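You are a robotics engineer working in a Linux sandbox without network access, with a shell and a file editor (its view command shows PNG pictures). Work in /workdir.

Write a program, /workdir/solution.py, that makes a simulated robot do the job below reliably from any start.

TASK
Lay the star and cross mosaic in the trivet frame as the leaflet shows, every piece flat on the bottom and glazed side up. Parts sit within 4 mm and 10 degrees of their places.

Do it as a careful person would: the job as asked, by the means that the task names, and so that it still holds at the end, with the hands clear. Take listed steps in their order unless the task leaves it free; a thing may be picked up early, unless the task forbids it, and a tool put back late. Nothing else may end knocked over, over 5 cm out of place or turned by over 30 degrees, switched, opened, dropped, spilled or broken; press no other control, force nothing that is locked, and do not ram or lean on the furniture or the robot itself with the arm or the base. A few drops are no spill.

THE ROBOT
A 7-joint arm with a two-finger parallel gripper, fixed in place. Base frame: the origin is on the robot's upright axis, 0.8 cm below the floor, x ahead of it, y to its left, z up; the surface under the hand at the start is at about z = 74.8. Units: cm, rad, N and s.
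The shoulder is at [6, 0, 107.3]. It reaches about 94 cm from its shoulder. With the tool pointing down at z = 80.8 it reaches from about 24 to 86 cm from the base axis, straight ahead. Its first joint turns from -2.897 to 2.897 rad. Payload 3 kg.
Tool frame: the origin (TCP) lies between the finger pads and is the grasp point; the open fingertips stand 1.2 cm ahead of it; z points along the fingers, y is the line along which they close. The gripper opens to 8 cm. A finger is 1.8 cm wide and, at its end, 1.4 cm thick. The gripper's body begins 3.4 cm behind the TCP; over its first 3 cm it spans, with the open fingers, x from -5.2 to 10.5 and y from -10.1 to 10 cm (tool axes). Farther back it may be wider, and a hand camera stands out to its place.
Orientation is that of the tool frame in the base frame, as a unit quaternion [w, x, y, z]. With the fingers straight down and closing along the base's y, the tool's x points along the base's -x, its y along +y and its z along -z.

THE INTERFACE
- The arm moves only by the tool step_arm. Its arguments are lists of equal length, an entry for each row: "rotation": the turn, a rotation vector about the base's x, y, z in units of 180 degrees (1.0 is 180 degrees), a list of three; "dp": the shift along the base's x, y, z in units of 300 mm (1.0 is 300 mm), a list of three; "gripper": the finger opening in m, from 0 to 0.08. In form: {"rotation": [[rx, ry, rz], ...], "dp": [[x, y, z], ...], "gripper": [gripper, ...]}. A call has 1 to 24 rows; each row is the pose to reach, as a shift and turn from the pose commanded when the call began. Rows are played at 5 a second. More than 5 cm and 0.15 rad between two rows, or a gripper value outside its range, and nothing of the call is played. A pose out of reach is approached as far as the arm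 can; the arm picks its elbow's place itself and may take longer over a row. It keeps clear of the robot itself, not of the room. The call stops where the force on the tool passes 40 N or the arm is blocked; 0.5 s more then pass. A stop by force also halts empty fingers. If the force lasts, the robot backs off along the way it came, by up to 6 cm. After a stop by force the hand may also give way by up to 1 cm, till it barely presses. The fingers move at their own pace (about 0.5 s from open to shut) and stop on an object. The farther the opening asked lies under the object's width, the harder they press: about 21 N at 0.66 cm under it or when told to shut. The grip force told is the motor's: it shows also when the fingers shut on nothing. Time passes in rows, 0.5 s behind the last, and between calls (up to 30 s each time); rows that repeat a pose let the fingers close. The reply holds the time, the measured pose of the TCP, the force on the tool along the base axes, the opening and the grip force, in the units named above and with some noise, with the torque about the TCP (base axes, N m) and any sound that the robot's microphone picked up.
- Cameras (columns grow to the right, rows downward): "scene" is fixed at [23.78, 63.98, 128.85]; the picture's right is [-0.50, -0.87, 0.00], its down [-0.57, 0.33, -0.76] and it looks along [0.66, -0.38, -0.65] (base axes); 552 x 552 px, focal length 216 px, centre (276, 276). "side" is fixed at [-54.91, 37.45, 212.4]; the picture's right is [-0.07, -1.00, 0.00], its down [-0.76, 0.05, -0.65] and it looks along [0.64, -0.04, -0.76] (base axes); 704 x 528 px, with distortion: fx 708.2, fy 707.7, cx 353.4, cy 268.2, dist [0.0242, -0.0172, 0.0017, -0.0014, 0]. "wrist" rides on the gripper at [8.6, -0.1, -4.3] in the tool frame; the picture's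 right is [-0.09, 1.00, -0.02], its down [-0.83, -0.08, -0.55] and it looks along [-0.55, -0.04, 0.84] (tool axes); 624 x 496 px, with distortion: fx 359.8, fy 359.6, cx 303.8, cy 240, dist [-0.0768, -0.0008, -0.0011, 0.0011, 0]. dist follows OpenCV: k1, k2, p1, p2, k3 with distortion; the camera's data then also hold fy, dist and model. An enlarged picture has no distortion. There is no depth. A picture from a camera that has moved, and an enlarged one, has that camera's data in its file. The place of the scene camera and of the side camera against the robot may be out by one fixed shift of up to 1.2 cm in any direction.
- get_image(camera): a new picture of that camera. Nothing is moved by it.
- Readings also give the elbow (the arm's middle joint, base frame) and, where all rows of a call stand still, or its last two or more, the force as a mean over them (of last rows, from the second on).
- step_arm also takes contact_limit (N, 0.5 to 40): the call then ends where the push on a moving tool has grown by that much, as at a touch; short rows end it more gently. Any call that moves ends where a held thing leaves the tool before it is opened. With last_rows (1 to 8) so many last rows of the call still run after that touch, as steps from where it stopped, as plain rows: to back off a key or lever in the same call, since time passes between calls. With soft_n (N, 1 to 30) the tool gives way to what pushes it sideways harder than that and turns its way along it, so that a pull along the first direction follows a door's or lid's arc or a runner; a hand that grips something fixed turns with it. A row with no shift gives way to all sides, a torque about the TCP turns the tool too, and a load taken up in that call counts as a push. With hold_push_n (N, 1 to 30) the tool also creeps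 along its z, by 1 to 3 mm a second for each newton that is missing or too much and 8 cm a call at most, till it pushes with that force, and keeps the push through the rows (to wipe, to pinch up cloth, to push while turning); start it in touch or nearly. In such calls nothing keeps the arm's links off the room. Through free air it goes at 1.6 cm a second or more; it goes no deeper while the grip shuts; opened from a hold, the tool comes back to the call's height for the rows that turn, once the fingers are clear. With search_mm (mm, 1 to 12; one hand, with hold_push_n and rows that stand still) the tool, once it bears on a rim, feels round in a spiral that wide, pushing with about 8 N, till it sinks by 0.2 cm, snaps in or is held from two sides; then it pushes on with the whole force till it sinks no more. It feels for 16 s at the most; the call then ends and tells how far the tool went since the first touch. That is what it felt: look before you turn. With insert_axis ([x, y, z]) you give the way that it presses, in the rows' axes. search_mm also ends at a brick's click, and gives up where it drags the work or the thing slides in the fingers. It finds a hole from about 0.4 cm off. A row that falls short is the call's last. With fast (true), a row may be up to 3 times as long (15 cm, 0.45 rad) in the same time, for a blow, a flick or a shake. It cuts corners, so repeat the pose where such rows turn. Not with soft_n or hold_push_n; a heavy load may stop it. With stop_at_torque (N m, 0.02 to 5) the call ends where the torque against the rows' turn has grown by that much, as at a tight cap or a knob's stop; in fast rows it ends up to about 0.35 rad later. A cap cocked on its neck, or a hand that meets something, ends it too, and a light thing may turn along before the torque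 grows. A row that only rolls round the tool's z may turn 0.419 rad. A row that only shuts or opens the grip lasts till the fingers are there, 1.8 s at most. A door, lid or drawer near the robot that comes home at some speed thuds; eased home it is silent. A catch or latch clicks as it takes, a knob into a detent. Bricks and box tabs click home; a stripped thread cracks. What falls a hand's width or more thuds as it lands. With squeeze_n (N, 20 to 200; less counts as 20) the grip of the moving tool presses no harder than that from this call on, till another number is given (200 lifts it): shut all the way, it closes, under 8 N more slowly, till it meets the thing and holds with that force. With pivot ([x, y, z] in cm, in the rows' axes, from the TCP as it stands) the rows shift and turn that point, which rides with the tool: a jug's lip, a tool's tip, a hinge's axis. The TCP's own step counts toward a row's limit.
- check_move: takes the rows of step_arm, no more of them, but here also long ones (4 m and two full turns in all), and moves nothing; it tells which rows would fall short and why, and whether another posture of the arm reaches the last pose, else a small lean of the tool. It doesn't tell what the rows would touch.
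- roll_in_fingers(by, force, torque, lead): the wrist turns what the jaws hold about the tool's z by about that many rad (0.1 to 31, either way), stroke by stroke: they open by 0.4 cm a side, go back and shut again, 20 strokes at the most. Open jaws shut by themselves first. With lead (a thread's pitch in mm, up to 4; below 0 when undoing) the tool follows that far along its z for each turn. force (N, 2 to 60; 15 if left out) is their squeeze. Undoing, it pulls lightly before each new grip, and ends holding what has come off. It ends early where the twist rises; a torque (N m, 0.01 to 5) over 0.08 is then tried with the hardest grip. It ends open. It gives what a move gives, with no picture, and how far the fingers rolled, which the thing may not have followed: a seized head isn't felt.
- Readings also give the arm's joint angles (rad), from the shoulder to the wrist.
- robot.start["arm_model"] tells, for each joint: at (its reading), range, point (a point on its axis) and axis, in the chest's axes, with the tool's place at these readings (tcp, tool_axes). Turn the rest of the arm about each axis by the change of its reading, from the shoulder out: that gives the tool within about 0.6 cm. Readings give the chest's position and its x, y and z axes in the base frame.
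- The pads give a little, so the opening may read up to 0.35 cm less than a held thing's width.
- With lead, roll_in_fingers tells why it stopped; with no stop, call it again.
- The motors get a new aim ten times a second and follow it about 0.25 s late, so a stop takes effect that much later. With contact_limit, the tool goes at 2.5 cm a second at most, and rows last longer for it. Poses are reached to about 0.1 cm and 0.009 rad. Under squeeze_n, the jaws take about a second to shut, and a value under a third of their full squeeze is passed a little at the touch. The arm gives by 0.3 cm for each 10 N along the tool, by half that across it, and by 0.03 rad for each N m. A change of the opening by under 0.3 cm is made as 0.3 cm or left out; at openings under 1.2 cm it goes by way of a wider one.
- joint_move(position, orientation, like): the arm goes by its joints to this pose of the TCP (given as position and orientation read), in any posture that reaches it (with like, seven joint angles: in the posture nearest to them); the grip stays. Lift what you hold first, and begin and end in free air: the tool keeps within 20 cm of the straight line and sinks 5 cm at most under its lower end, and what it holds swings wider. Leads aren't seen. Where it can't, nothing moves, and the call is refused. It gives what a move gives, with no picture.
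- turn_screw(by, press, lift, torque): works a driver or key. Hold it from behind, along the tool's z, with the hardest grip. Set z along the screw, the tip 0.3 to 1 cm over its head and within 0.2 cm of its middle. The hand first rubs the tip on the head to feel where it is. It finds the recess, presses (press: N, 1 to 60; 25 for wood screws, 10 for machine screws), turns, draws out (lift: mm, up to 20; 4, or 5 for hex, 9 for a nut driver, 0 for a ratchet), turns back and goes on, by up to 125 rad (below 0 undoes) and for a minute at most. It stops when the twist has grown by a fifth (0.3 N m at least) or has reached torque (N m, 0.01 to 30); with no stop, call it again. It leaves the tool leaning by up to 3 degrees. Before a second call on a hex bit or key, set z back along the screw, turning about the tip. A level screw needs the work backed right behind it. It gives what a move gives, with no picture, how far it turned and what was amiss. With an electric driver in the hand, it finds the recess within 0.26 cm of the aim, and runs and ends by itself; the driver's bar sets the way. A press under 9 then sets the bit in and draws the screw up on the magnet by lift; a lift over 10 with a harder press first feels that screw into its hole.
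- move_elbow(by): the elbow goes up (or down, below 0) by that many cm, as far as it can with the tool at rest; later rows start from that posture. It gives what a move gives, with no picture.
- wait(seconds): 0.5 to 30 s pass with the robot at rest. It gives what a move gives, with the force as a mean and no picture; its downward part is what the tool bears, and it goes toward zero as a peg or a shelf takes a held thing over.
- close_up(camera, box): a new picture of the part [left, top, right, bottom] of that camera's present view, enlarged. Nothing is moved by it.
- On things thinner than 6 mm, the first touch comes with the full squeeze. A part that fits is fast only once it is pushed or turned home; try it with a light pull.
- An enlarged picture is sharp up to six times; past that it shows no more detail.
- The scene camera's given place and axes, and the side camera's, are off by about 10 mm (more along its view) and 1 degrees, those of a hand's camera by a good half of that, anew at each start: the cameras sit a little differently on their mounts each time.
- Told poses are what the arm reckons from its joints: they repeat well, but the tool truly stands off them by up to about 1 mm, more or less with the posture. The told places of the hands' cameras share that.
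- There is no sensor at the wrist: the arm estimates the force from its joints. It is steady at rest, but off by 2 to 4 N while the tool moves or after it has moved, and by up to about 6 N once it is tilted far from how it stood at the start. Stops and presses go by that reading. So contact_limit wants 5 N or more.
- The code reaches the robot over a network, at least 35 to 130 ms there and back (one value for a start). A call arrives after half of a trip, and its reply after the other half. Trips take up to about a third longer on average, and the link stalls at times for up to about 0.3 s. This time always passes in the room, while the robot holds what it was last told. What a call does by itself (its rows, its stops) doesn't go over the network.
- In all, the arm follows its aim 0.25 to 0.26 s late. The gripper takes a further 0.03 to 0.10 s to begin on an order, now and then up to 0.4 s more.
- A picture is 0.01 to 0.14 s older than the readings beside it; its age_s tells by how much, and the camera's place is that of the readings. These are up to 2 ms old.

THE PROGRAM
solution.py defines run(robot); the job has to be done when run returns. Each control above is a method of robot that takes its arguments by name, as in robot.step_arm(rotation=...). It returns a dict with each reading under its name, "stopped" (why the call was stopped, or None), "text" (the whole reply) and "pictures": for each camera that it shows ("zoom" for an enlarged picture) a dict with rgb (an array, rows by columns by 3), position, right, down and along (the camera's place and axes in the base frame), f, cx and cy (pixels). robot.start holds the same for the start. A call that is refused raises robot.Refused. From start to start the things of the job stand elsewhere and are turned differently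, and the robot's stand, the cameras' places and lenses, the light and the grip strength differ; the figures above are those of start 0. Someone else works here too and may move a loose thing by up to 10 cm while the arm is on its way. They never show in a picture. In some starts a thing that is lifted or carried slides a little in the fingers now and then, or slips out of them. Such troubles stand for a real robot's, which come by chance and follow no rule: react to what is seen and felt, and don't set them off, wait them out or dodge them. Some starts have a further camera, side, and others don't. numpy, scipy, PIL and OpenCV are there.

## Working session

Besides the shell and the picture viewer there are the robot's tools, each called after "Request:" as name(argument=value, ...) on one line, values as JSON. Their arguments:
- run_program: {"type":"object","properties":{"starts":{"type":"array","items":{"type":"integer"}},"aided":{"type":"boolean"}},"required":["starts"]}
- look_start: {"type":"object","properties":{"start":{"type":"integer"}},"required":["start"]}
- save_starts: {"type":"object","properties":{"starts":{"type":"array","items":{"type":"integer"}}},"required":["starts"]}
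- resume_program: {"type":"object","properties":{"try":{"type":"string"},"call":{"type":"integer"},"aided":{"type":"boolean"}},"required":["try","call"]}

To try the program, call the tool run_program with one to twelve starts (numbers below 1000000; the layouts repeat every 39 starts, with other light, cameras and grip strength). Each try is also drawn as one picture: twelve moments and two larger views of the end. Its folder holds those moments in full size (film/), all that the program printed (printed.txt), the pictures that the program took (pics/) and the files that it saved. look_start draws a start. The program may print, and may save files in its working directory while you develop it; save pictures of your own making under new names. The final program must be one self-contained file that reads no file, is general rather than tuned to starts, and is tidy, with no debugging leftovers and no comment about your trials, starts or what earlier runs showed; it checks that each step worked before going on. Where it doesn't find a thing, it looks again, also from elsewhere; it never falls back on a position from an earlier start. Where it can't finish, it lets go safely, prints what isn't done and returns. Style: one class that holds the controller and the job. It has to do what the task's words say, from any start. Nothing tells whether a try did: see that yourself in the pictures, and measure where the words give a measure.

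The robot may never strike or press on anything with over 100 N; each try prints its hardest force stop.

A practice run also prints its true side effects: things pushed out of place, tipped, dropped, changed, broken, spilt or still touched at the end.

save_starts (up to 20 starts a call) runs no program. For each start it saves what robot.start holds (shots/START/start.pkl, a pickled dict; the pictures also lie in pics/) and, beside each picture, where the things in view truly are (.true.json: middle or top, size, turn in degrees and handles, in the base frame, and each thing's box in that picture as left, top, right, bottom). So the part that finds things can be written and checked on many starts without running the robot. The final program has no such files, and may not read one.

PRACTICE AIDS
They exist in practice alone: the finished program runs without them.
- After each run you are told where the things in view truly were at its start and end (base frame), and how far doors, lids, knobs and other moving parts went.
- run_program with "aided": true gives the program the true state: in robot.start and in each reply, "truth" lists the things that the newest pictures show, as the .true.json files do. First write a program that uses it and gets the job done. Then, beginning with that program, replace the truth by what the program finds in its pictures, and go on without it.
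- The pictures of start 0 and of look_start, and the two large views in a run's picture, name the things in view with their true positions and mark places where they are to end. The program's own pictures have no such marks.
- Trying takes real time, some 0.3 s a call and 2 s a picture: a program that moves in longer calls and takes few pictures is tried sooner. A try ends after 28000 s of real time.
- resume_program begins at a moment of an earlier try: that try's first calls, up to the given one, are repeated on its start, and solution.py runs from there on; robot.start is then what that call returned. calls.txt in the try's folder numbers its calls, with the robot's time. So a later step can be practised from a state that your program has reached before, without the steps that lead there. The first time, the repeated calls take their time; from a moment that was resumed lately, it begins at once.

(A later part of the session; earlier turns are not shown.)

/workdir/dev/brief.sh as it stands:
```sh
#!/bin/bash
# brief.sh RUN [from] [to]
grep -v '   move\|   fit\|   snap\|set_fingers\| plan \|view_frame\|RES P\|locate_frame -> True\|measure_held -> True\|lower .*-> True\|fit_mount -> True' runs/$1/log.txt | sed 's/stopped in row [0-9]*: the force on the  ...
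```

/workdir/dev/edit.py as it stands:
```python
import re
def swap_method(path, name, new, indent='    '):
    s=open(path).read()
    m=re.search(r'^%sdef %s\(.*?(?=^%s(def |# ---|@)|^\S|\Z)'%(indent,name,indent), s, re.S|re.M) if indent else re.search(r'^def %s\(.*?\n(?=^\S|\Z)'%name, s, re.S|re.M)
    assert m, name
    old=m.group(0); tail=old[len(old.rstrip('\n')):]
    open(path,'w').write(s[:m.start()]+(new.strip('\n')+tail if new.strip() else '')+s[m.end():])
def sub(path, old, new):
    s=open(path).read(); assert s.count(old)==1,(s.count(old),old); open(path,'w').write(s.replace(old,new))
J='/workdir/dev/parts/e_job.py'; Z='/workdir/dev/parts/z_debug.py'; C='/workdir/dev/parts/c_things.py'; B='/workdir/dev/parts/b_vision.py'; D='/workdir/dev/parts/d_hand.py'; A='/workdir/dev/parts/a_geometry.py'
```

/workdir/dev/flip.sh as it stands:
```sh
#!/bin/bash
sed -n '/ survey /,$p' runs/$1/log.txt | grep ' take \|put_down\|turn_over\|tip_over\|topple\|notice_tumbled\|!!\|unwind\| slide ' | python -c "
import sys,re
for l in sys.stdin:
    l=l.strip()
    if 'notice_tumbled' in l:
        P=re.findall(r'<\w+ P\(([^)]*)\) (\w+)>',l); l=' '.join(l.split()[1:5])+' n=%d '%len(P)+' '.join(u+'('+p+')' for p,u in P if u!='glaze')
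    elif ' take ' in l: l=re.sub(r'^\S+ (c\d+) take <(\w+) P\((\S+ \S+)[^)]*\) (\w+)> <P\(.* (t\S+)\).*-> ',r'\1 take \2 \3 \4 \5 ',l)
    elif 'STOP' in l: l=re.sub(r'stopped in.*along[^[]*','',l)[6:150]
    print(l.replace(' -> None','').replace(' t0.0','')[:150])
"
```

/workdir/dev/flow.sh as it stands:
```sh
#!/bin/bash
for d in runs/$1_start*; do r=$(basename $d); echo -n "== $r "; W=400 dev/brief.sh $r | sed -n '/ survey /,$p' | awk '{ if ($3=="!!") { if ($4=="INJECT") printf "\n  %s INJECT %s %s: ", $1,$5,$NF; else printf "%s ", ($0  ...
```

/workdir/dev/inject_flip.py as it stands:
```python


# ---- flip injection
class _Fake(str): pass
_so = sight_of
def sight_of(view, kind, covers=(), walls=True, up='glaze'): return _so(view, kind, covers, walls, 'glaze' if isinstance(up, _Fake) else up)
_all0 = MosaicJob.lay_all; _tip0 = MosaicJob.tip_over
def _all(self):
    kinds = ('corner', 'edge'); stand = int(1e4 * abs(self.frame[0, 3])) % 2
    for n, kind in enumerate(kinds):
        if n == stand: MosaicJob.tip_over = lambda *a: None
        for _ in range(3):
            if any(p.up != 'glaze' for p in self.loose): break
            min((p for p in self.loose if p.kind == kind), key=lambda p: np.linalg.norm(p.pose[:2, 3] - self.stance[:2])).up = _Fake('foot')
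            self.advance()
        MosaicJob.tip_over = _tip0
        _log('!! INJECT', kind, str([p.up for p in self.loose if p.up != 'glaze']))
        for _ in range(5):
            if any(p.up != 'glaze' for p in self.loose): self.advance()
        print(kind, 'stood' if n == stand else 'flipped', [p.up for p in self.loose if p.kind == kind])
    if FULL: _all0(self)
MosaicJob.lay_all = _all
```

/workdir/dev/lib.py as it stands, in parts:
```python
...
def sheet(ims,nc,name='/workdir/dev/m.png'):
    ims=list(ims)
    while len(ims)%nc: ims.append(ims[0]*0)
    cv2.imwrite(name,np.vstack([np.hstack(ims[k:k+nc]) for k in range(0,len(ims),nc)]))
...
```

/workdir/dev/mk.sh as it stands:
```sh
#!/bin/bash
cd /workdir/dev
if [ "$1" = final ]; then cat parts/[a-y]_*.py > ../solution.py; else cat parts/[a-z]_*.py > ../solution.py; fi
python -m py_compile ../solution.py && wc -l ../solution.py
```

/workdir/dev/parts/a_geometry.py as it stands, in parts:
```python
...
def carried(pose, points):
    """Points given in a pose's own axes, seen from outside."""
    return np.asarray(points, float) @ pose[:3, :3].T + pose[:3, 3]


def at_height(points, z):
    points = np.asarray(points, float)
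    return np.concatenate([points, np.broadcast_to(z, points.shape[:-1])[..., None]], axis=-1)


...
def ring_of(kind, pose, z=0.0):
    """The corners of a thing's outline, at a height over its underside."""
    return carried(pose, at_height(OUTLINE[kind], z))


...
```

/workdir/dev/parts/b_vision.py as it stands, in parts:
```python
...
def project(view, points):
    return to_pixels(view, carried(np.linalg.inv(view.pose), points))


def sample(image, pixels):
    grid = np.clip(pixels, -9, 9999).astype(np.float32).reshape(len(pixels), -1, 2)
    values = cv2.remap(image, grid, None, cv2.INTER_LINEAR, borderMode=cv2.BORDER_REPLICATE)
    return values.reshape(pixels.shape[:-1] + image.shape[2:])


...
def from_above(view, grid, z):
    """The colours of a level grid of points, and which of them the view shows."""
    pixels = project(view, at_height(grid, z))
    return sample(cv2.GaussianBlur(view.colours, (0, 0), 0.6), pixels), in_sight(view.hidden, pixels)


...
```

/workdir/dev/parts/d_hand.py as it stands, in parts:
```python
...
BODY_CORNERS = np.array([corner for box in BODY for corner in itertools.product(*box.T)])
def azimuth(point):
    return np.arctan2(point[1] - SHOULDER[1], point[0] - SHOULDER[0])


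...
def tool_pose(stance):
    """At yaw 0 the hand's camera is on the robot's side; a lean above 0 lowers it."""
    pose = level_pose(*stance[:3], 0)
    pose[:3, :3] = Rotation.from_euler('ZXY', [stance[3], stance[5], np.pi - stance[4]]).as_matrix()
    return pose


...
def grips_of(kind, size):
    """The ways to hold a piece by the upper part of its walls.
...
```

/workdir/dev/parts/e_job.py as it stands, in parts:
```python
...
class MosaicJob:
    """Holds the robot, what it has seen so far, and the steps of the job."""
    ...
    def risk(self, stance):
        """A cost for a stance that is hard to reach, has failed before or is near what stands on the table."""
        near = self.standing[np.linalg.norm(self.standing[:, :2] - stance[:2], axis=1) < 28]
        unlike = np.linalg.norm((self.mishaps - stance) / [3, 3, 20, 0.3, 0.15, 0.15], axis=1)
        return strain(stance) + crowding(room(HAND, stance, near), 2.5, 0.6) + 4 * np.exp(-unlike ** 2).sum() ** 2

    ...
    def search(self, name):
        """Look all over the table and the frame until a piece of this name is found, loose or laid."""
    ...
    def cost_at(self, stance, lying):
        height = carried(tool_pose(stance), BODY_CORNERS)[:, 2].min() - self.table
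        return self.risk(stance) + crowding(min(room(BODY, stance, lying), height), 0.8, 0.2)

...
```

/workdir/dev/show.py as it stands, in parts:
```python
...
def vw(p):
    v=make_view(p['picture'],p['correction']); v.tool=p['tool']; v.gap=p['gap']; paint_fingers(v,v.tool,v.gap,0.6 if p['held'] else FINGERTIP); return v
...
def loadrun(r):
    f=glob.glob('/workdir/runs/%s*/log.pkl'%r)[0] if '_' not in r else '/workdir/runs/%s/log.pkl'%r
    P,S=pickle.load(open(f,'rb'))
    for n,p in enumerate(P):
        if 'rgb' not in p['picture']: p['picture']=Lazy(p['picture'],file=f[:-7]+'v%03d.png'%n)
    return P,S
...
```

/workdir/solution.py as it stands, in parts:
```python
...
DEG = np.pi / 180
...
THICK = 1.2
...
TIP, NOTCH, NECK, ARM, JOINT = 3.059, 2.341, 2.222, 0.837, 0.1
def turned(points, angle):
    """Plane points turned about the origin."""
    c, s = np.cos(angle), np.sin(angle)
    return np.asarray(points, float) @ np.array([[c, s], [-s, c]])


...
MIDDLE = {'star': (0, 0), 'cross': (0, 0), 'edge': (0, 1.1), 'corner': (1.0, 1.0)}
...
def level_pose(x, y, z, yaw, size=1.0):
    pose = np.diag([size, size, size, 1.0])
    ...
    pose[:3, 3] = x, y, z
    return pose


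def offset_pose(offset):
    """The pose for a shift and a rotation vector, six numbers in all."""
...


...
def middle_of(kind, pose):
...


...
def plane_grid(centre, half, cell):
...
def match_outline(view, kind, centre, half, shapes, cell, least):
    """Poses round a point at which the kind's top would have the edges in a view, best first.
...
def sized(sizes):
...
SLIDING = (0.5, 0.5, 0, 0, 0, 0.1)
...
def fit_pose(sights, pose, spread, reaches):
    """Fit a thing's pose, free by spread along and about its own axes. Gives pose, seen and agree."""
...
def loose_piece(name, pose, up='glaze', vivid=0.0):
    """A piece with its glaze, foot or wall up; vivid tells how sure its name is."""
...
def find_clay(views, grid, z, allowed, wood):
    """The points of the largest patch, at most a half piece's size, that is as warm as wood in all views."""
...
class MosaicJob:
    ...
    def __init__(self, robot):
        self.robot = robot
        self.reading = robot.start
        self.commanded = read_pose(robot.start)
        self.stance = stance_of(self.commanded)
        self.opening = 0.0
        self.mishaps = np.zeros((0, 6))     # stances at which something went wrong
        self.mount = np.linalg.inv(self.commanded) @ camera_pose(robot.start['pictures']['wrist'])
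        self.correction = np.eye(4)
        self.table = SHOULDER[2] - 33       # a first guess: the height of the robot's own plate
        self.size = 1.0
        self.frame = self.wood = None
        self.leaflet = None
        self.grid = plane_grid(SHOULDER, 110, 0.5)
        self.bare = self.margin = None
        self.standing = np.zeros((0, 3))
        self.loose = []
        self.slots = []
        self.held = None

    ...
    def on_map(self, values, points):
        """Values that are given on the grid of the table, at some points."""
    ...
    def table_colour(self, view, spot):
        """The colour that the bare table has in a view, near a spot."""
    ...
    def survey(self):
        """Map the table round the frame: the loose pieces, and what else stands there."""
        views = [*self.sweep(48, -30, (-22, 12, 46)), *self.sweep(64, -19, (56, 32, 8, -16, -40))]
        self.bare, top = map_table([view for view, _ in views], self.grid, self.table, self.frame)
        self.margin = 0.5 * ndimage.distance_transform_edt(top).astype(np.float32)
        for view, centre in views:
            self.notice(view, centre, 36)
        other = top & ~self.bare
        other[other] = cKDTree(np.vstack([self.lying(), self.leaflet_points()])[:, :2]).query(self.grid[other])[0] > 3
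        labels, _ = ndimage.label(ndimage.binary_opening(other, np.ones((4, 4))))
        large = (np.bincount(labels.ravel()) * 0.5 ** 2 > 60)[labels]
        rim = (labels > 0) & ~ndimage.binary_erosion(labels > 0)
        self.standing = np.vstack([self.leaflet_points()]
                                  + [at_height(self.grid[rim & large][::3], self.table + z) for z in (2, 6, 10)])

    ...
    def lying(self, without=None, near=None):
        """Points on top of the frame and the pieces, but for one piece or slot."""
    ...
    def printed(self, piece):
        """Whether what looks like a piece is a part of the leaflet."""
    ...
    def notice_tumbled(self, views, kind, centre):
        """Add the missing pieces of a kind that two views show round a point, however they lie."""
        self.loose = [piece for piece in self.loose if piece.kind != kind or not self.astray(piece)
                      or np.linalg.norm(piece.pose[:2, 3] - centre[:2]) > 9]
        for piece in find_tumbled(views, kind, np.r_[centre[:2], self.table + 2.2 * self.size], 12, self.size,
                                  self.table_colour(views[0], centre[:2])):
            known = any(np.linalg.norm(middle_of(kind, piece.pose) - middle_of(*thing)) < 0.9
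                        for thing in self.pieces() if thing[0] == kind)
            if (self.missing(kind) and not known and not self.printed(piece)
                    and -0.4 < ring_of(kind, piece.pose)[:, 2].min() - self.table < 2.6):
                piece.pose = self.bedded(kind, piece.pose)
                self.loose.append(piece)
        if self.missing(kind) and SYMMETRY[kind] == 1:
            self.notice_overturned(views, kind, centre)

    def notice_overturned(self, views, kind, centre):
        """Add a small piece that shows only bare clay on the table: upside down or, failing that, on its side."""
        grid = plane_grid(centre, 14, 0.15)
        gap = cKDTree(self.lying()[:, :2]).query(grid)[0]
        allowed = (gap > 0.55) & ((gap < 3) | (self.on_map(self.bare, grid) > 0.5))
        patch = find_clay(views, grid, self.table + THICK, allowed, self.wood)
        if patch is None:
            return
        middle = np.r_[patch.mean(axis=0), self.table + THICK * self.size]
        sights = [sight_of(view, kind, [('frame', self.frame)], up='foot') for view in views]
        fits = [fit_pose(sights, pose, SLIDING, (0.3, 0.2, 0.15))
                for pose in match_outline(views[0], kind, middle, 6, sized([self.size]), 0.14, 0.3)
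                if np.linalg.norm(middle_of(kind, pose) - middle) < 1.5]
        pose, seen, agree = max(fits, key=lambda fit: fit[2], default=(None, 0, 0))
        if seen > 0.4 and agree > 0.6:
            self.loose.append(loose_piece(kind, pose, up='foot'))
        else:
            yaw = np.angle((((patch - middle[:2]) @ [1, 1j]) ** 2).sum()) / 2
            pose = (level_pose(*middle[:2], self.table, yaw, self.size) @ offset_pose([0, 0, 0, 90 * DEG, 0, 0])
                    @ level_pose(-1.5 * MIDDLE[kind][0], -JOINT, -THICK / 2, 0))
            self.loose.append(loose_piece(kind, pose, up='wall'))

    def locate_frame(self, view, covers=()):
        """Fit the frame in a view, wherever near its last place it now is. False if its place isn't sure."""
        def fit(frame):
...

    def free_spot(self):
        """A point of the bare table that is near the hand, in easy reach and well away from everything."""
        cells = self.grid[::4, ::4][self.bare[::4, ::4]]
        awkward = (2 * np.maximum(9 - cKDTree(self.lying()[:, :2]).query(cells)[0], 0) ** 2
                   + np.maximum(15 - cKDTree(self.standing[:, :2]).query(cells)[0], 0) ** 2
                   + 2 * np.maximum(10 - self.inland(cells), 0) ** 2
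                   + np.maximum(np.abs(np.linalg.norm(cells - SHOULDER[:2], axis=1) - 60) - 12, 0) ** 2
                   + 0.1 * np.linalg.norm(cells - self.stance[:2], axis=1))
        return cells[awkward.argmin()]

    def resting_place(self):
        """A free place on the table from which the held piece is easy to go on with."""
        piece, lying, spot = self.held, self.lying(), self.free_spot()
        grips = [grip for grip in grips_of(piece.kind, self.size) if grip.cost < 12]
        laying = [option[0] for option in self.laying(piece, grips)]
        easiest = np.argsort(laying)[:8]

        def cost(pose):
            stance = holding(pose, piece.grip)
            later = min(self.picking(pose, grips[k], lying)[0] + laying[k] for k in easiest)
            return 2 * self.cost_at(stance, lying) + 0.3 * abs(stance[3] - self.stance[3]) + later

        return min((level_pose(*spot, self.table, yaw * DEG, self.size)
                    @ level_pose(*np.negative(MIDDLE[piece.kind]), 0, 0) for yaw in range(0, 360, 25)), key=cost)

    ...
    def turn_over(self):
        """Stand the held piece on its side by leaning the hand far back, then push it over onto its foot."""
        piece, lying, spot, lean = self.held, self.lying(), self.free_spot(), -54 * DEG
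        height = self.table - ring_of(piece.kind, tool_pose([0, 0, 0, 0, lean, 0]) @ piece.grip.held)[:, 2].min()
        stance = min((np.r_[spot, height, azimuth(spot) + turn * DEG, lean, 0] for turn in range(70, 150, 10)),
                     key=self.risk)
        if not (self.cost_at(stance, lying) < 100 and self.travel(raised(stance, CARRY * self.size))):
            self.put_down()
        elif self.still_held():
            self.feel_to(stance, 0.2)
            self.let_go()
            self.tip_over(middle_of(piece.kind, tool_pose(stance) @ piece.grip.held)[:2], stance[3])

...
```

View /workdir/dev/m.png

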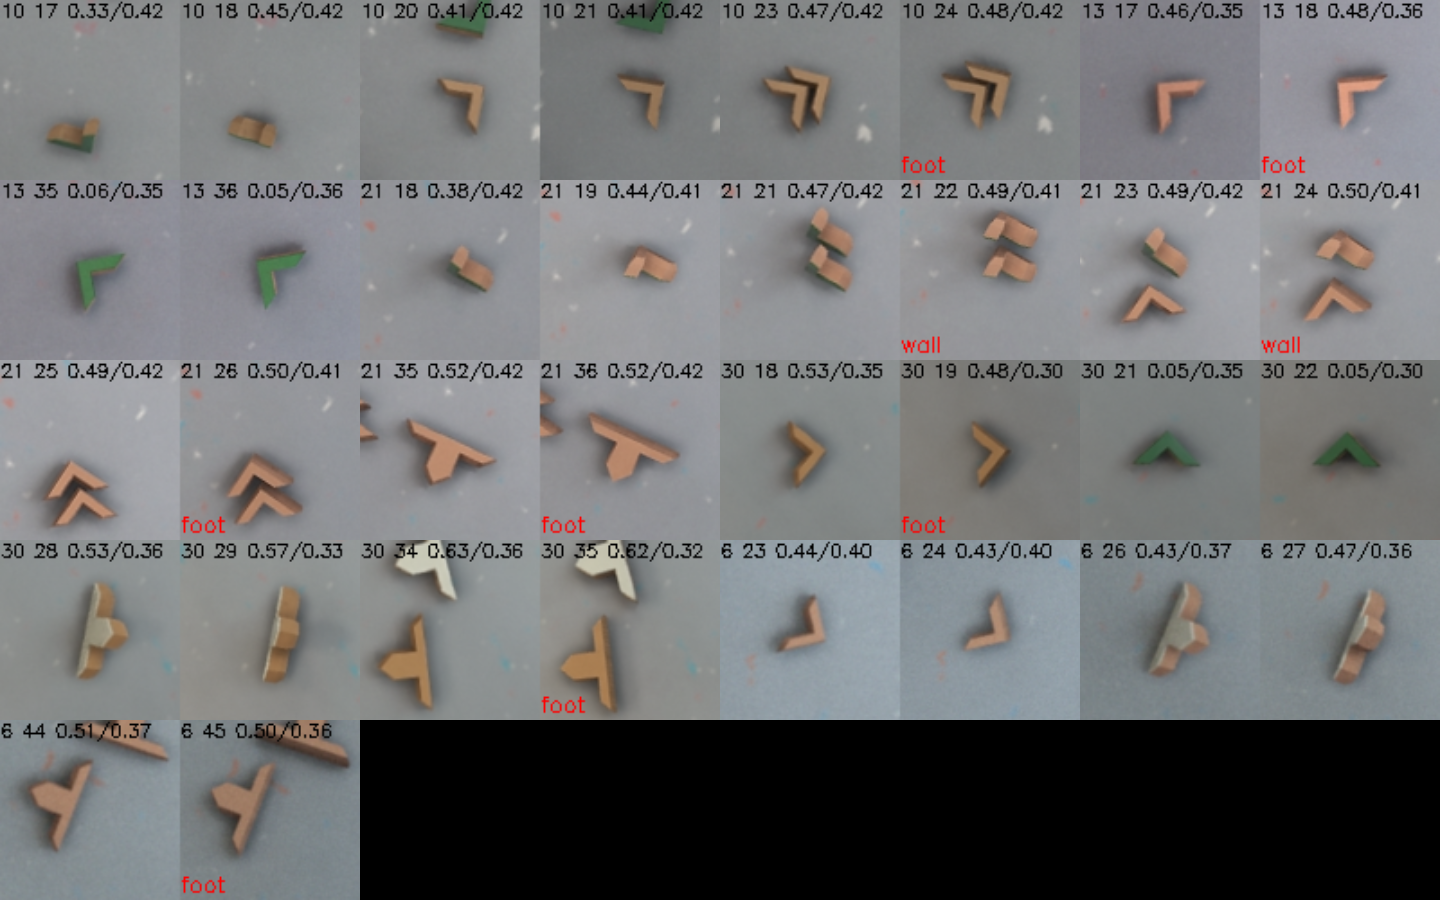

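```bash
cd /workdir && sed -i 's/^    run=run\[5:\]; P,S=loadrun(run); L=open(f.runs\/{run}\/log.txt.).read()$/    run=run[5:]\n    try: P,S=loadrun(run); L=open(f"runs\/{run}\/log.txt").read()\n    except Exception: continue/' dev/t30.py && time python dev/t30.py 020 021 022 028 030
```

```text
225 34
real	1m5.069s
user	1m1.876s
sys	0m1.595s
```

View /workdir/dev/m.png

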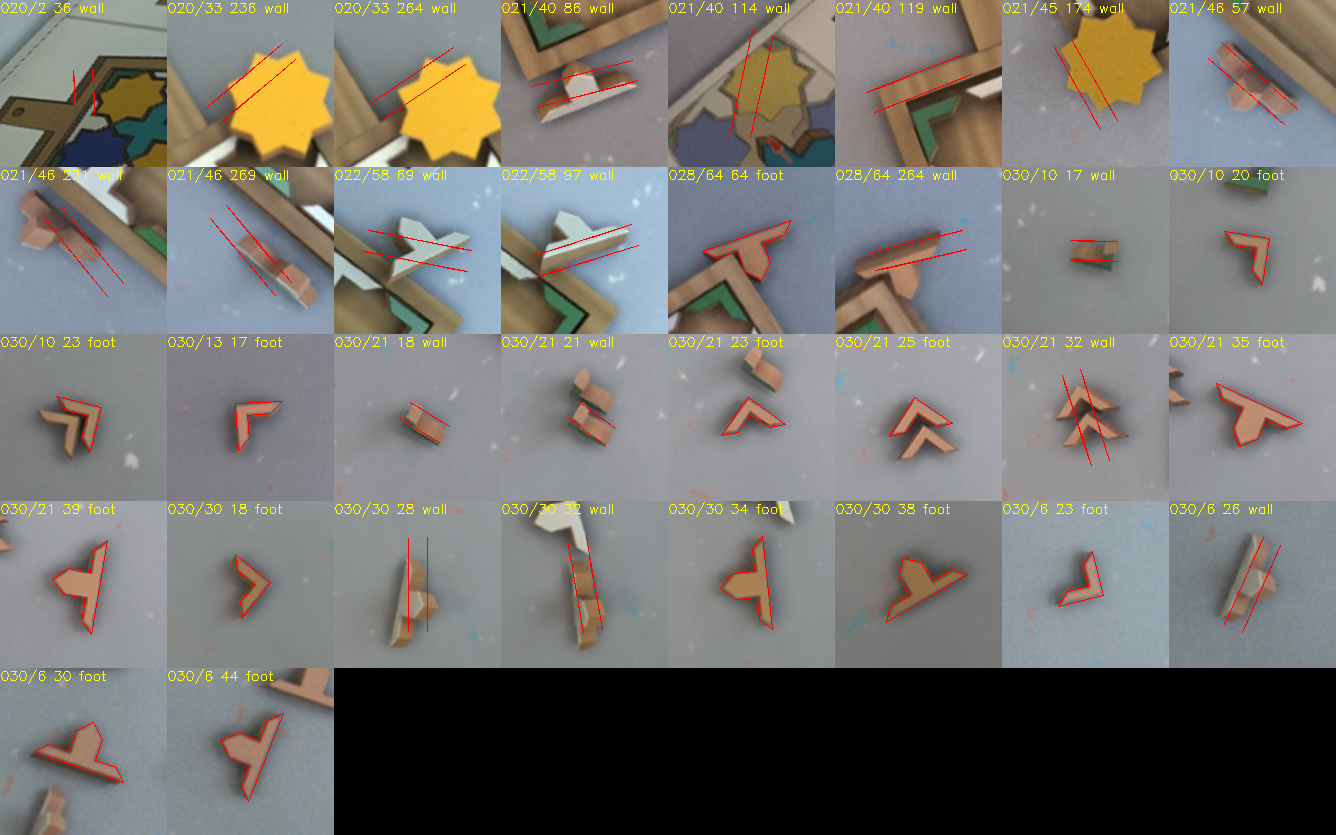

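```bash
cd /workdir && python - <<'E'
exec(open('dev/edit.py').read())
swap_method(J,'notice_overturned','''
    def notice_overturned(self, views, kind, centre):
        """Add a small piece that shows only bare clay on the table: upside down or, failing that, on its side."""
        grid = plane_grid(centre, 14, 0.15)
        allowed = (cKDTree(self.lying()[:, :2]).query(grid)[0] > 0.55) & (self.on_map(self.uncluttered, grid) > 0.5)
        grounds = [self.table_colour(view, centre[:2]) for view in views]
        patch = find_clay(views, grounds, grid, self.table + THICK, allowed)
        if patch is None:
            return
        middle = np.r_[patch.mean(axis=0), self.table + THICK * self.size]
        sights = [sight_of(view, kind, [('frame', self.frame)], up='foot') for view in views]
        fits = [fit_pose(sights, pose, SLIDING, (0.3, 0.2, 0.15))
                for pose in match_outline(views[0], kind, middle, 6, sized([self.size]), 0.14, 0.3)
                if np.linalg.norm(middle_of(kind, pose) - middle) < 1.5]
        pose, seen, agree = max(fits, key=lambda fit: fit[2], default=(None, 0, 0))
        piece = loose_piece(kind, pose, up='foot' if seen > 0.4 and agree > 0.58 else 'wall')
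        if piece.up == 'wall':
            yaw = np.angle((((patch - middle[:2]) @ [1, 1j]) ** 2).sum()) / 2
            piece.pose = (level_pose(*middle[:2], self.table, yaw, self.size) @ offset_pose([0, 0, 0, 90 * DEG, 0, 0])
                          @ level_pose(-1.5 * MIDDLE[kind][0], -JOINT, -THICK / 2, 0))
        pushed = sum(np.linalg.norm(spot - middle[:2]) < 1 for spot in self.toppled)
        if not self.printed(piece) and (piece.up == 'foot' or pushed < 2):
            self.loose.append(piece)
''')
sub(J,"self.bare = self.margin = None","self.bare = self.uncluttered = self.margin = None")
sub(J,'''        labels, _ = ndimage.label(ndimage.binary_opening(other, np.ones((4, 4))))
''','''        self.uncluttered = top & ~other
        labels, _ = ndimage.label(ndimage.binary_opening(other, np.ones((4, 4))))
''')
E
dev/mk.sh; cat dev/inject_flip.py >> solution.py; echo "FULL = False" >> solution.py
```

```text
1714 ../solution.py
```

Request:
run_program(starts=[10,21,30,17], aided=true)

```text
start 10: the program ran to its end; ended at 287 s after 172 calls; force stops 0; side effects: none; picture: runs/031_start10/film.png
truly, at the start (base frame, cm): trivet frame middle [45.2, 34.4, 75.1], turned -43.0 degrees; corner piece middle [39.5, 19.3, 74.9], turned -164.0 degrees; edge piece middle [16.9, 49.5, 74.9], turned 133.0 degrees; star piece middle [7.1, 54.2, 74.9], turned -54.0 degrees; corner piece middle [51.2, 3.9, 74.9], turned 106.0 degrees; edge piece middle [47.9, 16.5, 74.9], turned -151.0 degrees; star piece middle [31.7, 40.7, 74.9], turned -147.0 degrees; corner piece middle [33.2, 71.7, 74.9], turned 25.0 degrees; edge piece middle [24.2, 43.6, 74.9], turned 152.0 degrees; star piece middle [77.0, 22.2, 74.9], turned 28.0 degrees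; corner piece middle [40.9, 11.6, 74.9], turned 117.0 degrees; edge piece middle [61.9, 15.6, 74.9], turned 38.0 degrees; star piece middle [27.5, 57.7, 74.9], turned -97.0 degrees; cross piece middle [61.5, 41.8, 74.9], turned 120.0 degrees; number five tile middle [-8.4, 65.9, 78.8], turned -45.0 degrees; thumb nut middle [1.0, 75.7, 75.0], turned -95.0 degrees
truly, at the end (base frame, cm): trivet frame middle [45.2, 34.4, 75.1], turned -43.0 degrees; corner piece middle [58.6, 27.3, 74.9], turned 103.0 degrees; edge piece middle [16.9, 49.5, 74.9], turned 133.0 degrees; star piece middle [7.1, 54.2, 74.9], turned -54.0 degrees; corner piece middle [51.2, 3.9, 74.9], turned 106.0 degrees; edge piece middle [47.9, 16.5, 74.9], turned -151.0 degrees; star piece middle [31.7, 40.7, 74.9], turned -147.0 degrees; corner piece middle [33.2, 71.7, 74.9], turned 25.0 degrees; edge piece middle [24.2, 43.6, 74.9], turned 152.0 degrees; star piece middle [77.0, 22.2, 74.9], turned 28.0 degrees; corner piece middle [40.9, 11.6, 74.9], turned 117.0 degrees; edge piece middle [58.0, 15.3, 74.9], turned 179.0 degrees; star piece middle [27.5, 57.7, 74.9], turned -97.0 degrees; cross piece middle [61.5, 41.8, 74.9], turned 120.0 degrees
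corner flipped ['glaze', 'glaze', 'glaze', 'glaze']
edge stood ['glaze', 'glaze', 'glaze', 'glaze']
Not in place: corner, corner, corner, corner, edge, edge, edge, edge, blue star, blue star, yellow star, yellow star, cross.
cpu 14 pics 31 stops 4 MB 187

start 21: the program ran to its end; ended at 368 s after 226 calls; force stops 0; side effects: none; picture: runs/031_start21/film.png
truly, at the start (base frame, cm): trivet frame middle [54.4, 26.5, 74.3], turned -64.0 degrees; corner piece middle [47.9, 35.2, 74.1], turned 119.0 degrees; edge piece middle [70.9, 1.9, 74.1], turned 113.0 degrees; star piece middle [24.2, 54.6, 74.1], turned -119.0 degrees; corner piece middle [60.4, -5.1, 74.1], turned 178.0 degrees; edge piece middle [74.3, 7.9, 74.1], turned -9.0 degrees; star piece middle [47.0, 11.4, 74.1], turned 38.0 degrees; corner piece middle [48.3, 47.0, 74.1], turned 5.0 degrees; edge piece middle [57.1, 52.9, 74.1], turned -91.0 degrees; star piece middle [59.0, 9.1, 74.1], turned -115.0 degrees; corner piece middle [34.0, 32.5, 74.1], turned 16.0 degrees; edge piece middle [54.7, 40.1, 74.1], turned -129.0 degrees; star piece middle [39.6, 51.9, 74.1], turned 68.0 degrees; cross piece middle [67.8, 41.1, 74.1], turned 169.0 degrees; number five tile middle [13.3, 58.8, 78.6], turned -50.0 degrees; sprig tile middle [8.4, 64.7, 78.6], turned -50.0 degrees
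truly, at the end (base frame, cm): trivet frame middle [54.4, 26.5, 74.3], turned -64.0 degrees; corner piece middle [38.4, 41.1, 74.1], turned 116.0 degrees; edge piece middle [70.9, 1.9, 74.1], turned 113.0 degrees; star piece middle [24.2, 54.6, 74.1], turned -119.0 degrees; corner piece middle [60.4, -5.1, 74.1], turned 178.0 degrees; edge piece middle [74.3, 7.9, 74.1], turned -9.0 degrees; star piece middle [47.0, 11.4, 74.1], turned 38.0 degrees; corner piece middle [48.3, 47.0, 74.1], turned 5.0 degrees; edge piece middle [57.1, 52.9, 74.1], turned -91.0 degrees; star piece middle [59.0, 9.1, 74.1], turned -115.0 degrees; corner piece middle [34.0, 32.5, 74.1], turned 16.0 degrees; edge piece middle [28.4, 43.7, 74.1], turned 101.0 degrees; star piece middle [39.6, 51.9, 74.1], turned 68.0 degrees; cross piece middle [67.8, 41.1, 74.1], turned 169.0 degrees; number five tile middle [13.3, 58.8, 78.6], turned -50.0 degrees; sprig tile middle [8.4, 64.7, 78.6], turned -50.0 degrees
corner flipped ['glaze', 'glaze', 'glaze', 'glaze']
edge stood ['glaze', 'glaze', 'glaze', 'glaze']
Not in place: corner, corner, corner, corner, edge, edge, edge, edge, blue star, blue star, yellow star, yellow star, cross.
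cpu 16 pics 39 stops 3 MB 188

start 30: the program ran to its end; ended at 304 s after 191 calls; force stops 0; side effects: none; picture: runs/031_start30/film.png
truly, at the start (base frame, cm): trivet frame middle [59.6, 14.3, 74.2], turned -63.0 degrees; corner piece middle [80.1, 7.3, 74.0], turned -8.0 degrees; edge piece middle [40.2, 41.5, 74.0], turned -2.0 degrees; star piece middle [41.5, 23.4, 74.0], turned 158.0 degrees; corner piece middle [74.5, -10.0, 74.0], turned -24.0 degrees; edge piece middle [86.4, 0.0, 74.0], turned -145.0 degrees; star piece middle [63.1, -7.5, 74.0], turned -90.0 degrees; corner piece middle [33.6, 20.5, 74.0], turned 8.0 degrees; edge piece middle [73.8, 2.2, 74.0], turned -120.0 degrees; star piece middle [51.0, 39.7, 74.0], turned 63.0 degrees; corner piece middle [44.8, 29.8, 74.0], turned 100.0 degrees; edge piece middle [60.5, 32.5, 74.0], turned 66.0 degrees; star piece middle [57.9, 49.9, 74.0], turned 46.0 degrees; cross piece middle [70.8, -17.5, 74.0], turned 109.0 degrees; number five tile middle [20.4, 51.7, 78.5], turned -35.0 degrees; sprig tile middle [14.2, 56.1, 78.5], turned -35.0 degrees
truly, at the end (base frame, cm): trivet frame middle [59.6, 14.3, 74.2], turned -63.0 degrees; corner piece middle [43.3, 53.7, 74.0], turned 58.0 degrees; edge piece middle [38.4, 42.3, 74.0], turned -60.0 degrees; star piece middle [41.5, 23.4, 74.0], turned 158.0 degrees; corner piece middle [74.5, -10.0, 74.0], turned -24.0 degrees; edge piece middle [86.4, 0.0, 74.0], turned -145.0 degrees; star piece middle [63.1, -7.5, 74.0], turned -90.0 degrees; corner piece middle [33.6, 20.5, 74.0], turned 8.0 degrees; edge piece middle [73.8, 2.2, 74.0], turned -120.0 degrees; star piece middle [51.0, 39.7, 74.0], turned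 63.0 degrees; corner piece middle [44.8, 29.8, 74.0], turned 100.0 degrees; edge piece middle [60.5, 32.5, 74.0], turned 66.0 degrees; star piece middle [57.9, 49.9, 74.0], turned 46.0 degrees; cross piece middle [70.8, -17.5, 74.0], turned 109.0 degrees; number five tile middle [20.4, 51.7, 78.5], turned -35.0 degrees; thumb nut middle [23.3, 61.9, 74.1], turned -45.0 degrees
corner flipped ['glaze', 'glaze', 'glaze', 'glaze']
edge stood ['glaze', 'glaze', 'glaze', 'glaze']
Not in place: corner, corner, corner, corner, edge, edge, edge, edge, blue star, blue star, yellow star, yellow star, cross.
cpu 15 pics 35 stops 3 MB 188

start 17: the program ran to its end; ended at 304 s after 189 calls; force stops 0; side effects: none; picture: runs/031_start17/film.png
truly, at the start (base frame, cm): trivet frame middle [54.9, 37.5, 74.1], turned -37.0 degrees; corner piece middle [38.5, 41.6, 73.9], turned -29.0 degrees; edge piece middle [22.6, 45.6, 73.9], turned -12.0 degrees; star piece middle [42.3, 55.7, 73.9], turned 166.0 degrees; corner piece middle [74.1, 26.2, 73.9], turned 40.0 degrees; edge piece middle [31.6, 37.1, 73.9], turned -160.0 degrees; star piece middle [50.7, 71.0, 73.9], turned 130.0 degrees; corner piece middle [38.7, 27.2, 73.9], turned -39.0 degrees; edge piece middle [57.0, 21.9, 73.9], turned 137.0 degrees; star piece middle [67.8, 17.2, 73.9], turned -83.0 degrees; corner piece middle [78.6, 30.3, 73.9], turned 144.0 degrees; edge piece middle [51.8, 17.0, 73.9], turned -58.0 degrees; star piece middle [45.5, 48.8, 73.9], turned -69.0 degrees; cross piece middle [60.4, 9.4, 73.9], turned 157.0 degrees
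truly, at the end (base frame, cm): trivet frame middle [54.9, 37.5, 74.1], turned -37.0 degrees; corner piece middle [38.5, 41.6, 73.9], turned -29.0 degrees; edge piece middle [22.6, 45.6, 73.9], turned -12.0 degrees; star piece middle [42.3, 55.7, 73.9], turned 166.0 degrees; corner piece middle [68.9, 27.1, 74.7], turned -167.0 degrees; edge piece middle [31.6, 37.1, 73.9], turned -160.0 degrees; star piece middle [50.7, 71.0, 73.9], turned 130.0 degrees; corner piece middle [38.7, 27.2, 73.9], turned -39.0 degrees; edge piece middle [28.7, 55.2, 73.9], turned 46.0 degrees; star piece middle [67.8, 17.2, 73.9], turned -83.0 degrees; corner piece middle [69.7, 27.3, 73.9], turned -161.0 degrees; edge piece middle [51.8, 17.0, 73.9], turned -58.0 degrees; star piece middle [45.5, 48.8, 73.9], turned -69.0 degrees; cross piece middle [60.4, 9.4, 73.9], turned 157.0 degrees; number five tile middle [-0.4, 66.4, 77.6], turned -33.0 degrees; thumb nut middle [1.5, 74.2, 73.9], turned -43.0 degrees
corner stood ['glaze', 'glaze', 'glaze']
edge flipped ['glaze', 'glaze', 'glaze', 'glaze']
Not in place: corner, corner, corner, corner, edge, edge, edge, edge, blue star, blue star, yellow star, yellow star, cross.
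cpu 15 pics 34 stops 5 MB 189
```

```bash
cd /workdir && dev/flow.sh 031
```

```text
== 031_start10 survey13 take tip_over turn_over look_for 
  130.7 INJECT corner ['foot']: take stop put_down look_for take tip_over turn_over look_for take turn_over look_for 
  258.7 INJECT edge ['wall']: tip_over look_for topple 
== 031_start17 survey13 take turn_over look_for take stop turn_over look_for take stop put_down look_for 
  180.2 INJECT corner ['wall']: tip_over look_for topple take tip_over turn_over look_for 
  246.8 INJECT edge ['foot']: take tip_over turn_over locate_frame look_for 
== 031_start21 survey13 take tip_over turn_over look_for 
  135.9 INJECT corner ['foot']: take put_down look_for take tip_over turn_over look_for take put_down look_for take turn_over look_for 
  289.6 INJECT edge ['wall']: tip_over look_for topple take tip_over turn_over look_for 
== 031_start30 survey13 take tip_over turn_over locate_frame look_for 
  141.2 INJECT corner ['foot']: take tip_over turn_over locate_frame look_for take put_down look_for take put_down turn_over look_for take put_down turn_over look_for 
  303.1 INJECT edge []: 
```

```bash
cd /workdir && dev/flip.sh 031_start17 | head -8; grep ' take \|resting' runs/031_start30/log.txt | tail -4 | cut -c1-150; cat > dev/t31.py <<'E'
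exec(open('/workdir/dev/show.py').read())
import re
P,S=loadrun('031_start17'); L=open('runs/031_start17/log.txt').read(); j=MosaicJob.__new__(MosaicJob); vars(j).update(S)
m=re.search(r'notice_tumbled \[view(\d+), view(\d+)\] (\w+) \[\s*(\S+)\s+([-\d.]+)',L); c=np.array([float(m[4]),float(m[5])]); g=plane_grid(c,5,0.15); ims=[];W=[]
for k in (1,2):
    p=P[int(m[k])]; v=vw(p); ims.append(sample(p['picture']['rgb'],project(v,at_height(g,S['table']+THICK)))[...,::-1]); W.append((from_above(v,g,S['table']+THICK)[0]-j.table_colour(v,c))[...,1])
W=np.array(W); ims.append(np.dstack([W.min(0)>0.1,W.max(0)>0.3,j.on_map(j.uncluttered,g)>0.5]).astype(np.uint8)*255)
sheet([cv2.resize(i,None,fx=4,fy=4,interpolation=0) for i in ims],3)
P,S=loadrun('031_start30'); vars(j).update(S); print(j.size)
for kind in ('edge','corner'):
  for size in (0.92,j.size,1.09):
    for g in grips_of(kind,size):
        if g.turns:
            h=-ring_of(kind, tool_pose([0,0,0,0,-54*DEG,0])@g.held)[:,2].min(); print(kind,size,carried(tool_pose([0,0,h,0,-54*DEG,0]),BODY_CORNERS)[:,2].min())
spot=np.array([38,42]); print([round(j.risk(np.r_[spot,76,azimuth(spot)+t*DEG,-54*DEG,0]),1) for t in range(70,150,10)],[round(j.cost_at(np.r_[spot,76,azimuth(spot)+t*DEG,-54*DEG,0],j.lying()),1) for t in range(70,150,10)])
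E
python dev/t31.py
```

```text
c62 take corner 74.01 24.09 foot t20.0 True
112.8 c71 turn_over
c77 notice_tumbled [view17, view18] n=3 
c85 take corner 80.85 30.69 foot t20.0 True
c88 !! STOP S(70.00 28.00 76.03 y103.6 l-54.0 r0.0) at S(70.05 28.06 78.64 y103.4 l-54.0 r-0.0) [4.90, 1.30, 0.40] []
142.9 c91 turn_over
c97 notice_tumbled [view20, view21] n=3 
c105 take corner 67.35 24.16 foot True
 243.2 c151 take <edge P(37.08 41.53 73.37 y-60.4 t0.0) foot> <P(-1.60 0.00 2.45 y90.0 t20.0) 1.59 7.44> -> True
 243.2 c151 resting_place -> P(37.09 41.48 73.37 y-60.0 t0.0)
 282.5 c176 take <edge P(37.18 41.46 73.37 y-59.9 t0.0) foot> <P(-1.60 0.00 2.45 y90.0 t20.0) 1.59 7.44> -> True
 282.5 c176 resting_place -> P(37.09 41.48 73.37 y-60.0 t0.0)
0.9505298418842665
edge 0.92 0.3206235753374096
edge 0.9505298418842665 0.3523506357171735
edge 1.09 0.49729007380818935
corner 0.92 0.3206235753374096
corner 0.92 0.32062357533740915
corner 0.9505298418842665 0.35235063571717395
corner 0.9505298418842665 0.35235063571717307
corner 1.09 0.49729007380818935
corner 1.09 0.4972900738081889
[np.float64(177.1), np.float64(198.7), np.float64(211.7), np.float64(205.6), np.float64(207.6), np.float64(205.1), np.float64(151.1), np.float64(112.0)] [np.float64(181.7), np.float64(203.4), np.float64(216.3), np.float64(210.3), np.float64(212.2), np.float64(209.8), np.float64(155.7), np.float64(116.6)]
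```

View /workdir/dev/m.png

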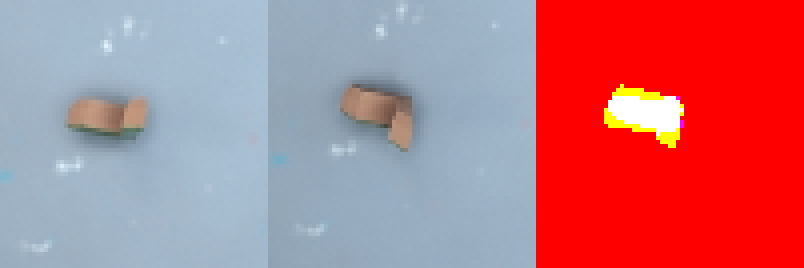

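```bash
cd /workdir && python - <<'E'
exec(open('dev/edit.py').read())
swap_method(J,'printed','''
    def under_leaflet(self, points):
        across, behind = np.moveaxis(turned(points[..., :2] - self.leaflet[:2], -self.leaflet[2]), -1, 0)
        return (behind > -0.5) & (np.abs(across) < self.leaflet[3] / 2 + behind / 2)

    def printed(self, piece):
        """Whether what looks like a piece is a part of the leaflet."""
        return self.under_leaflet(ring_of(piece.kind, piece.pose)).any()
''')
sub(J,"patch = find_clay(views, grounds, grid, self.table + THICK, allowed)","patch = find_clay(views, grounds, grid, self.table + THICK, allowed & ~self.under_leaflet(grid))")
sub(J,'''        pushed = sum(np.linalg.norm(spot - middle[:2]) < 1 for spot in self.toppled)
        if not self.printed(piece) and (piece.up == 'foot' or pushed < 2):
''','''        if piece.up == 'foot' or sum(np.linalg.norm(spot - middle[:2]) < 1 for spot in self.toppled) < 2:
''')
sub(J,'''    def free_spot(self):
        """A point of the bare table that is near the hand, in easy reach and well away from everything."""''','''    def free_spots(self):
        """Points of the bare table that are near the hand, in easy reach and well away from everything, best first."""''')
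sub(J,"        return cells[awkward.argmin()]\n","        return cells[np.argsort(awkward)][:np.sum(awkward < awkward.min() + 10)]\n")
sub(J,"piece, lying, spot = self.held, self.lying(), self.free_spot()","piece, lying, spot = self.held, self.lying(), self.free_spots()[0]")
sub(J,"piece, lying, spot, lean = self.held, self.lying(), self.free_spot(), -54 * DEG","piece, lying, lean = self.held, self.lying(), -54 * DEG")
sub(J,'''        stance = min((np.r_[spot, height, azimuth(spot) + turn * DEG, lean, 0] for turn in range(70, 150, 10)),
                     key=self.risk)
''','''        stance = min((np.r_[spot, height, azimuth(spot) + turn * DEG, lean, 0]
                      for spot in self.free_spots() for turn in (70, 90, 110, 130, 50, -60, -80)),
                     key=lambda stance: round(self.cost_at(stance, lying), 1))
''')
E
dev/mk.sh; python dev/t30.py 031;  cat dev/inject_flip.py >> solution.py; echo "FULL = True" >> solution.py
```

```text
1717 ../solution.py
23 10
```

View /workdir/dev/m.png

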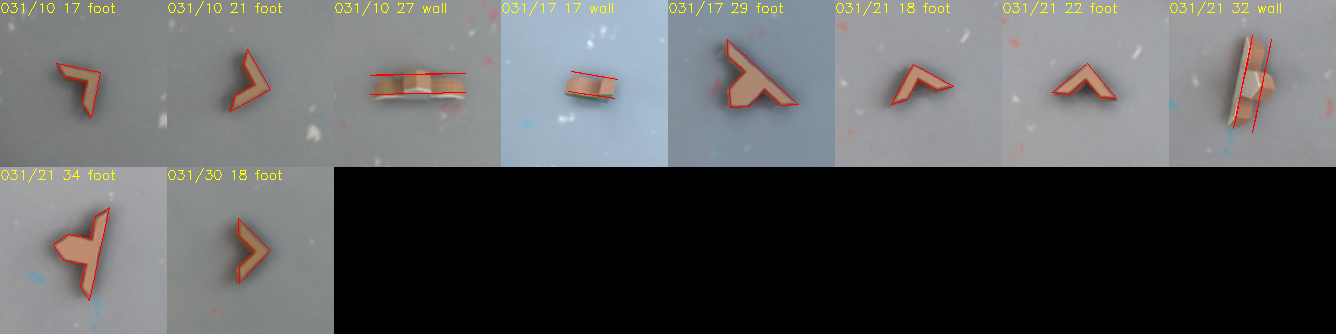

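Request:
run_program(starts=[17,30], aided=true)

```text
start 17: the program ran to its end; ended at 913 s after 678 calls; force stops 0; side effects: none; picture: runs/032_start17/film.png
truly, at the start (base frame, cm): trivet frame middle [54.9, 37.5, 74.1], turned -37.0 degrees; corner piece middle [38.5, 41.6, 73.9], turned -29.0 degrees; edge piece middle [22.6, 45.6, 73.9], turned -12.0 degrees; star piece middle [42.3, 55.7, 73.9], turned 166.0 degrees; corner piece middle [74.1, 26.2, 73.9], turned 40.0 degrees; edge piece middle [31.6, 37.1, 73.9], turned -160.0 degrees; star piece middle [50.7, 71.0, 73.9], turned 130.0 degrees; corner piece middle [38.7, 27.2, 73.9], turned -39.0 degrees; edge piece middle [57.0, 21.9, 73.9], turned 137.0 degrees; star piece middle [67.8, 17.2, 73.9], turned -83.0 degrees; corner piece middle [78.6, 30.3, 73.9], turned 144.0 degrees; edge piece middle [51.8, 17.0, 73.9], turned -58.0 degrees; star piece middle [45.5, 48.8, 73.9], turned -69.0 degrees; cross piece middle [60.4, 9.4, 73.9], turned 157.0 degrees
truly, at the end (base frame, cm): trivet frame middle [54.9, 37.5, 74.1], turned -37.0 degrees; corner piece middle [50.3, 39.1, 74.7], turned -36.0 degrees; edge piece middle [60.7, 37.5, 74.7], turned 54.0 degrees; star piece middle [61.3, 40.9, 74.7], turned -171.0 degrees; corner piece middle [58.0, 33.6, 74.7], turned 53.0 degrees; edge piece middle [59.8, 44.1, 74.7], turned 144.0 degrees; star piece middle [57.6, 35.8, 74.7], turned -172.0 degrees; corner piece middle [63.6, 41.2, 74.7], turned 144.0 degrees; edge piece middle [53.1, 43.1, 74.7], turned -126.0 degrees; star piece middle [52.5, 39.6, 74.7], turned -172.0 degrees; corner piece middle [55.9, 46.9, 74.7], turned -126.0 degrees; edge piece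 middle [54.1, 36.5, 74.7], turned -37.0 degrees; star piece middle [56.3, 44.6, 74.7], turned -172.0 degrees; cross piece middle [56.9, 40.2, 74.7], turned -126.0 degrees; leaflet middle [77.5, 55.8, 85.8], turned -50.0 degrees
corner flipped ['glaze', 'glaze', 'glaze', 'glaze']
edge stood ['glaze', 'glaze', 'glaze', 'glaze']
All pieces lie flat, at most 1.4 mm off their places.
worst mm/dz/deg [2.  0.3 1. ]
cpu 36 pics 156 stops 4 MB 213

start 30: the program ran to its end; ended at 803 s after 615 calls; force stops 0; side effects: none; picture: runs/032_start30/film.png
truly, at the start (base frame, cm): trivet frame middle [59.6, 14.3, 74.2], turned -63.0 degrees; corner piece middle [80.1, 7.3, 74.0], turned -8.0 degrees; edge piece middle [40.2, 41.5, 74.0], turned -2.0 degrees; star piece middle [41.5, 23.4, 74.0], turned 158.0 degrees; corner piece middle [74.5, -10.0, 74.0], turned -24.0 degrees; edge piece middle [86.4, 0.0, 74.0], turned -145.0 degrees; star piece middle [63.1, -7.5, 74.0], turned -90.0 degrees; corner piece middle [33.6, 20.5, 74.0], turned 8.0 degrees; edge piece middle [73.8, 2.2, 74.0], turned -120.0 degrees; star piece middle [51.0, 39.7, 74.0], turned 63.0 degrees; corner piece middle [44.8, 29.8, 74.0], turned 100.0 degrees; edge piece middle [60.5, 32.5, 74.0], turned 66.0 degrees; star piece middle [57.9, 49.9, 74.0], turned 46.0 degrees; cross piece middle [70.8, -17.5, 74.0], turned 109.0 degrees; number five tile middle [20.4, 51.7, 78.5], turned -35.0 degrees; sprig tile middle [14.2, 56.1, 78.5], turned -35.0 degrees
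truly, at the end (base frame, cm): trivet frame middle [59.6, 8.4, 74.2], turned -61.0 degrees; corner piece middle [68.7, 8.0, 74.8], turned 119.0 degrees; edge piece middle [64.7, 5.9, 74.8], turned 29.0 degrees; star piece middle [58.4, 11.2, 74.8], turned 28.0 degrees; corner piece middle [60.6, 3.6, 74.8], turned 28.0 degrees; edge piece middle [66.5, 12.1, 74.8], turned 118.0 degrees; star piece middle [63.7, 14.1, 74.8], turned 164.0 degrees; corner piece middle [64.3, 16.1, 74.8], turned -150.0 degrees; edge piece middle [58.6, 7.8, 74.8], turned -62.0 degrees; star piece middle [66.6, 8.8, 74.8], turned 74.0 degrees; corner piece middle [56.4, 11.8, 74.8], turned -62.0 degrees; edge piece middle [60.3, 14.0, 74.8], turned -151.0 degrees; star piece middle [61.4, 5.8, 74.8], turned 29.0 degrees; cross piece middle [62.5, 10.0, 74.8], turned -151.0 degrees; leaflet middle [87.7, 36.5, 87.8], turned -50.0 degrees
corner stood ['glaze', 'glaze', 'glaze', 'glaze']
edge flipped ['glaze', 'glaze', 'glaze', 'glaze']
All pieces lie flat, at most 1.8 mm off their places.
worst mm/dz/deg [2.3 0.3 1. ]
cpu 33 pics 146 stops 5 MB 213
```

```bash
cd /workdir && dev/flow.sh 032; mkdir -p dev/old/v8 && cp dev/parts/*.py dev/old/v8/; dev/mk.sh
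```

```text
== 032_start17 survey13 take tip_over turn_over look_for 
  130.8 INJECT corner ['foot']: take put_down look_for take tip_over turn_over look_for take turn_over look_for 
  241.5 INJECT edge ['wall']: tip_over look_for topple take tip_over turn_over locate_frame look_for take-F look_for . slide . . slide . slide . . . . . . . take put_down look_for . take SLIPOUT lay-F look_for . review 
== 032_start30 survey13 take turn_over look_for 
  158.5 INJECT corner ['wall']: tip_over look_for topple take put_down look_for take tip_over turn_over look_for 
  277.9 INJECT edge ['foot']: take tip_over turn_over look_for . . stop slide . . . . . . . . . . . review 
1717 ../solution.py
```

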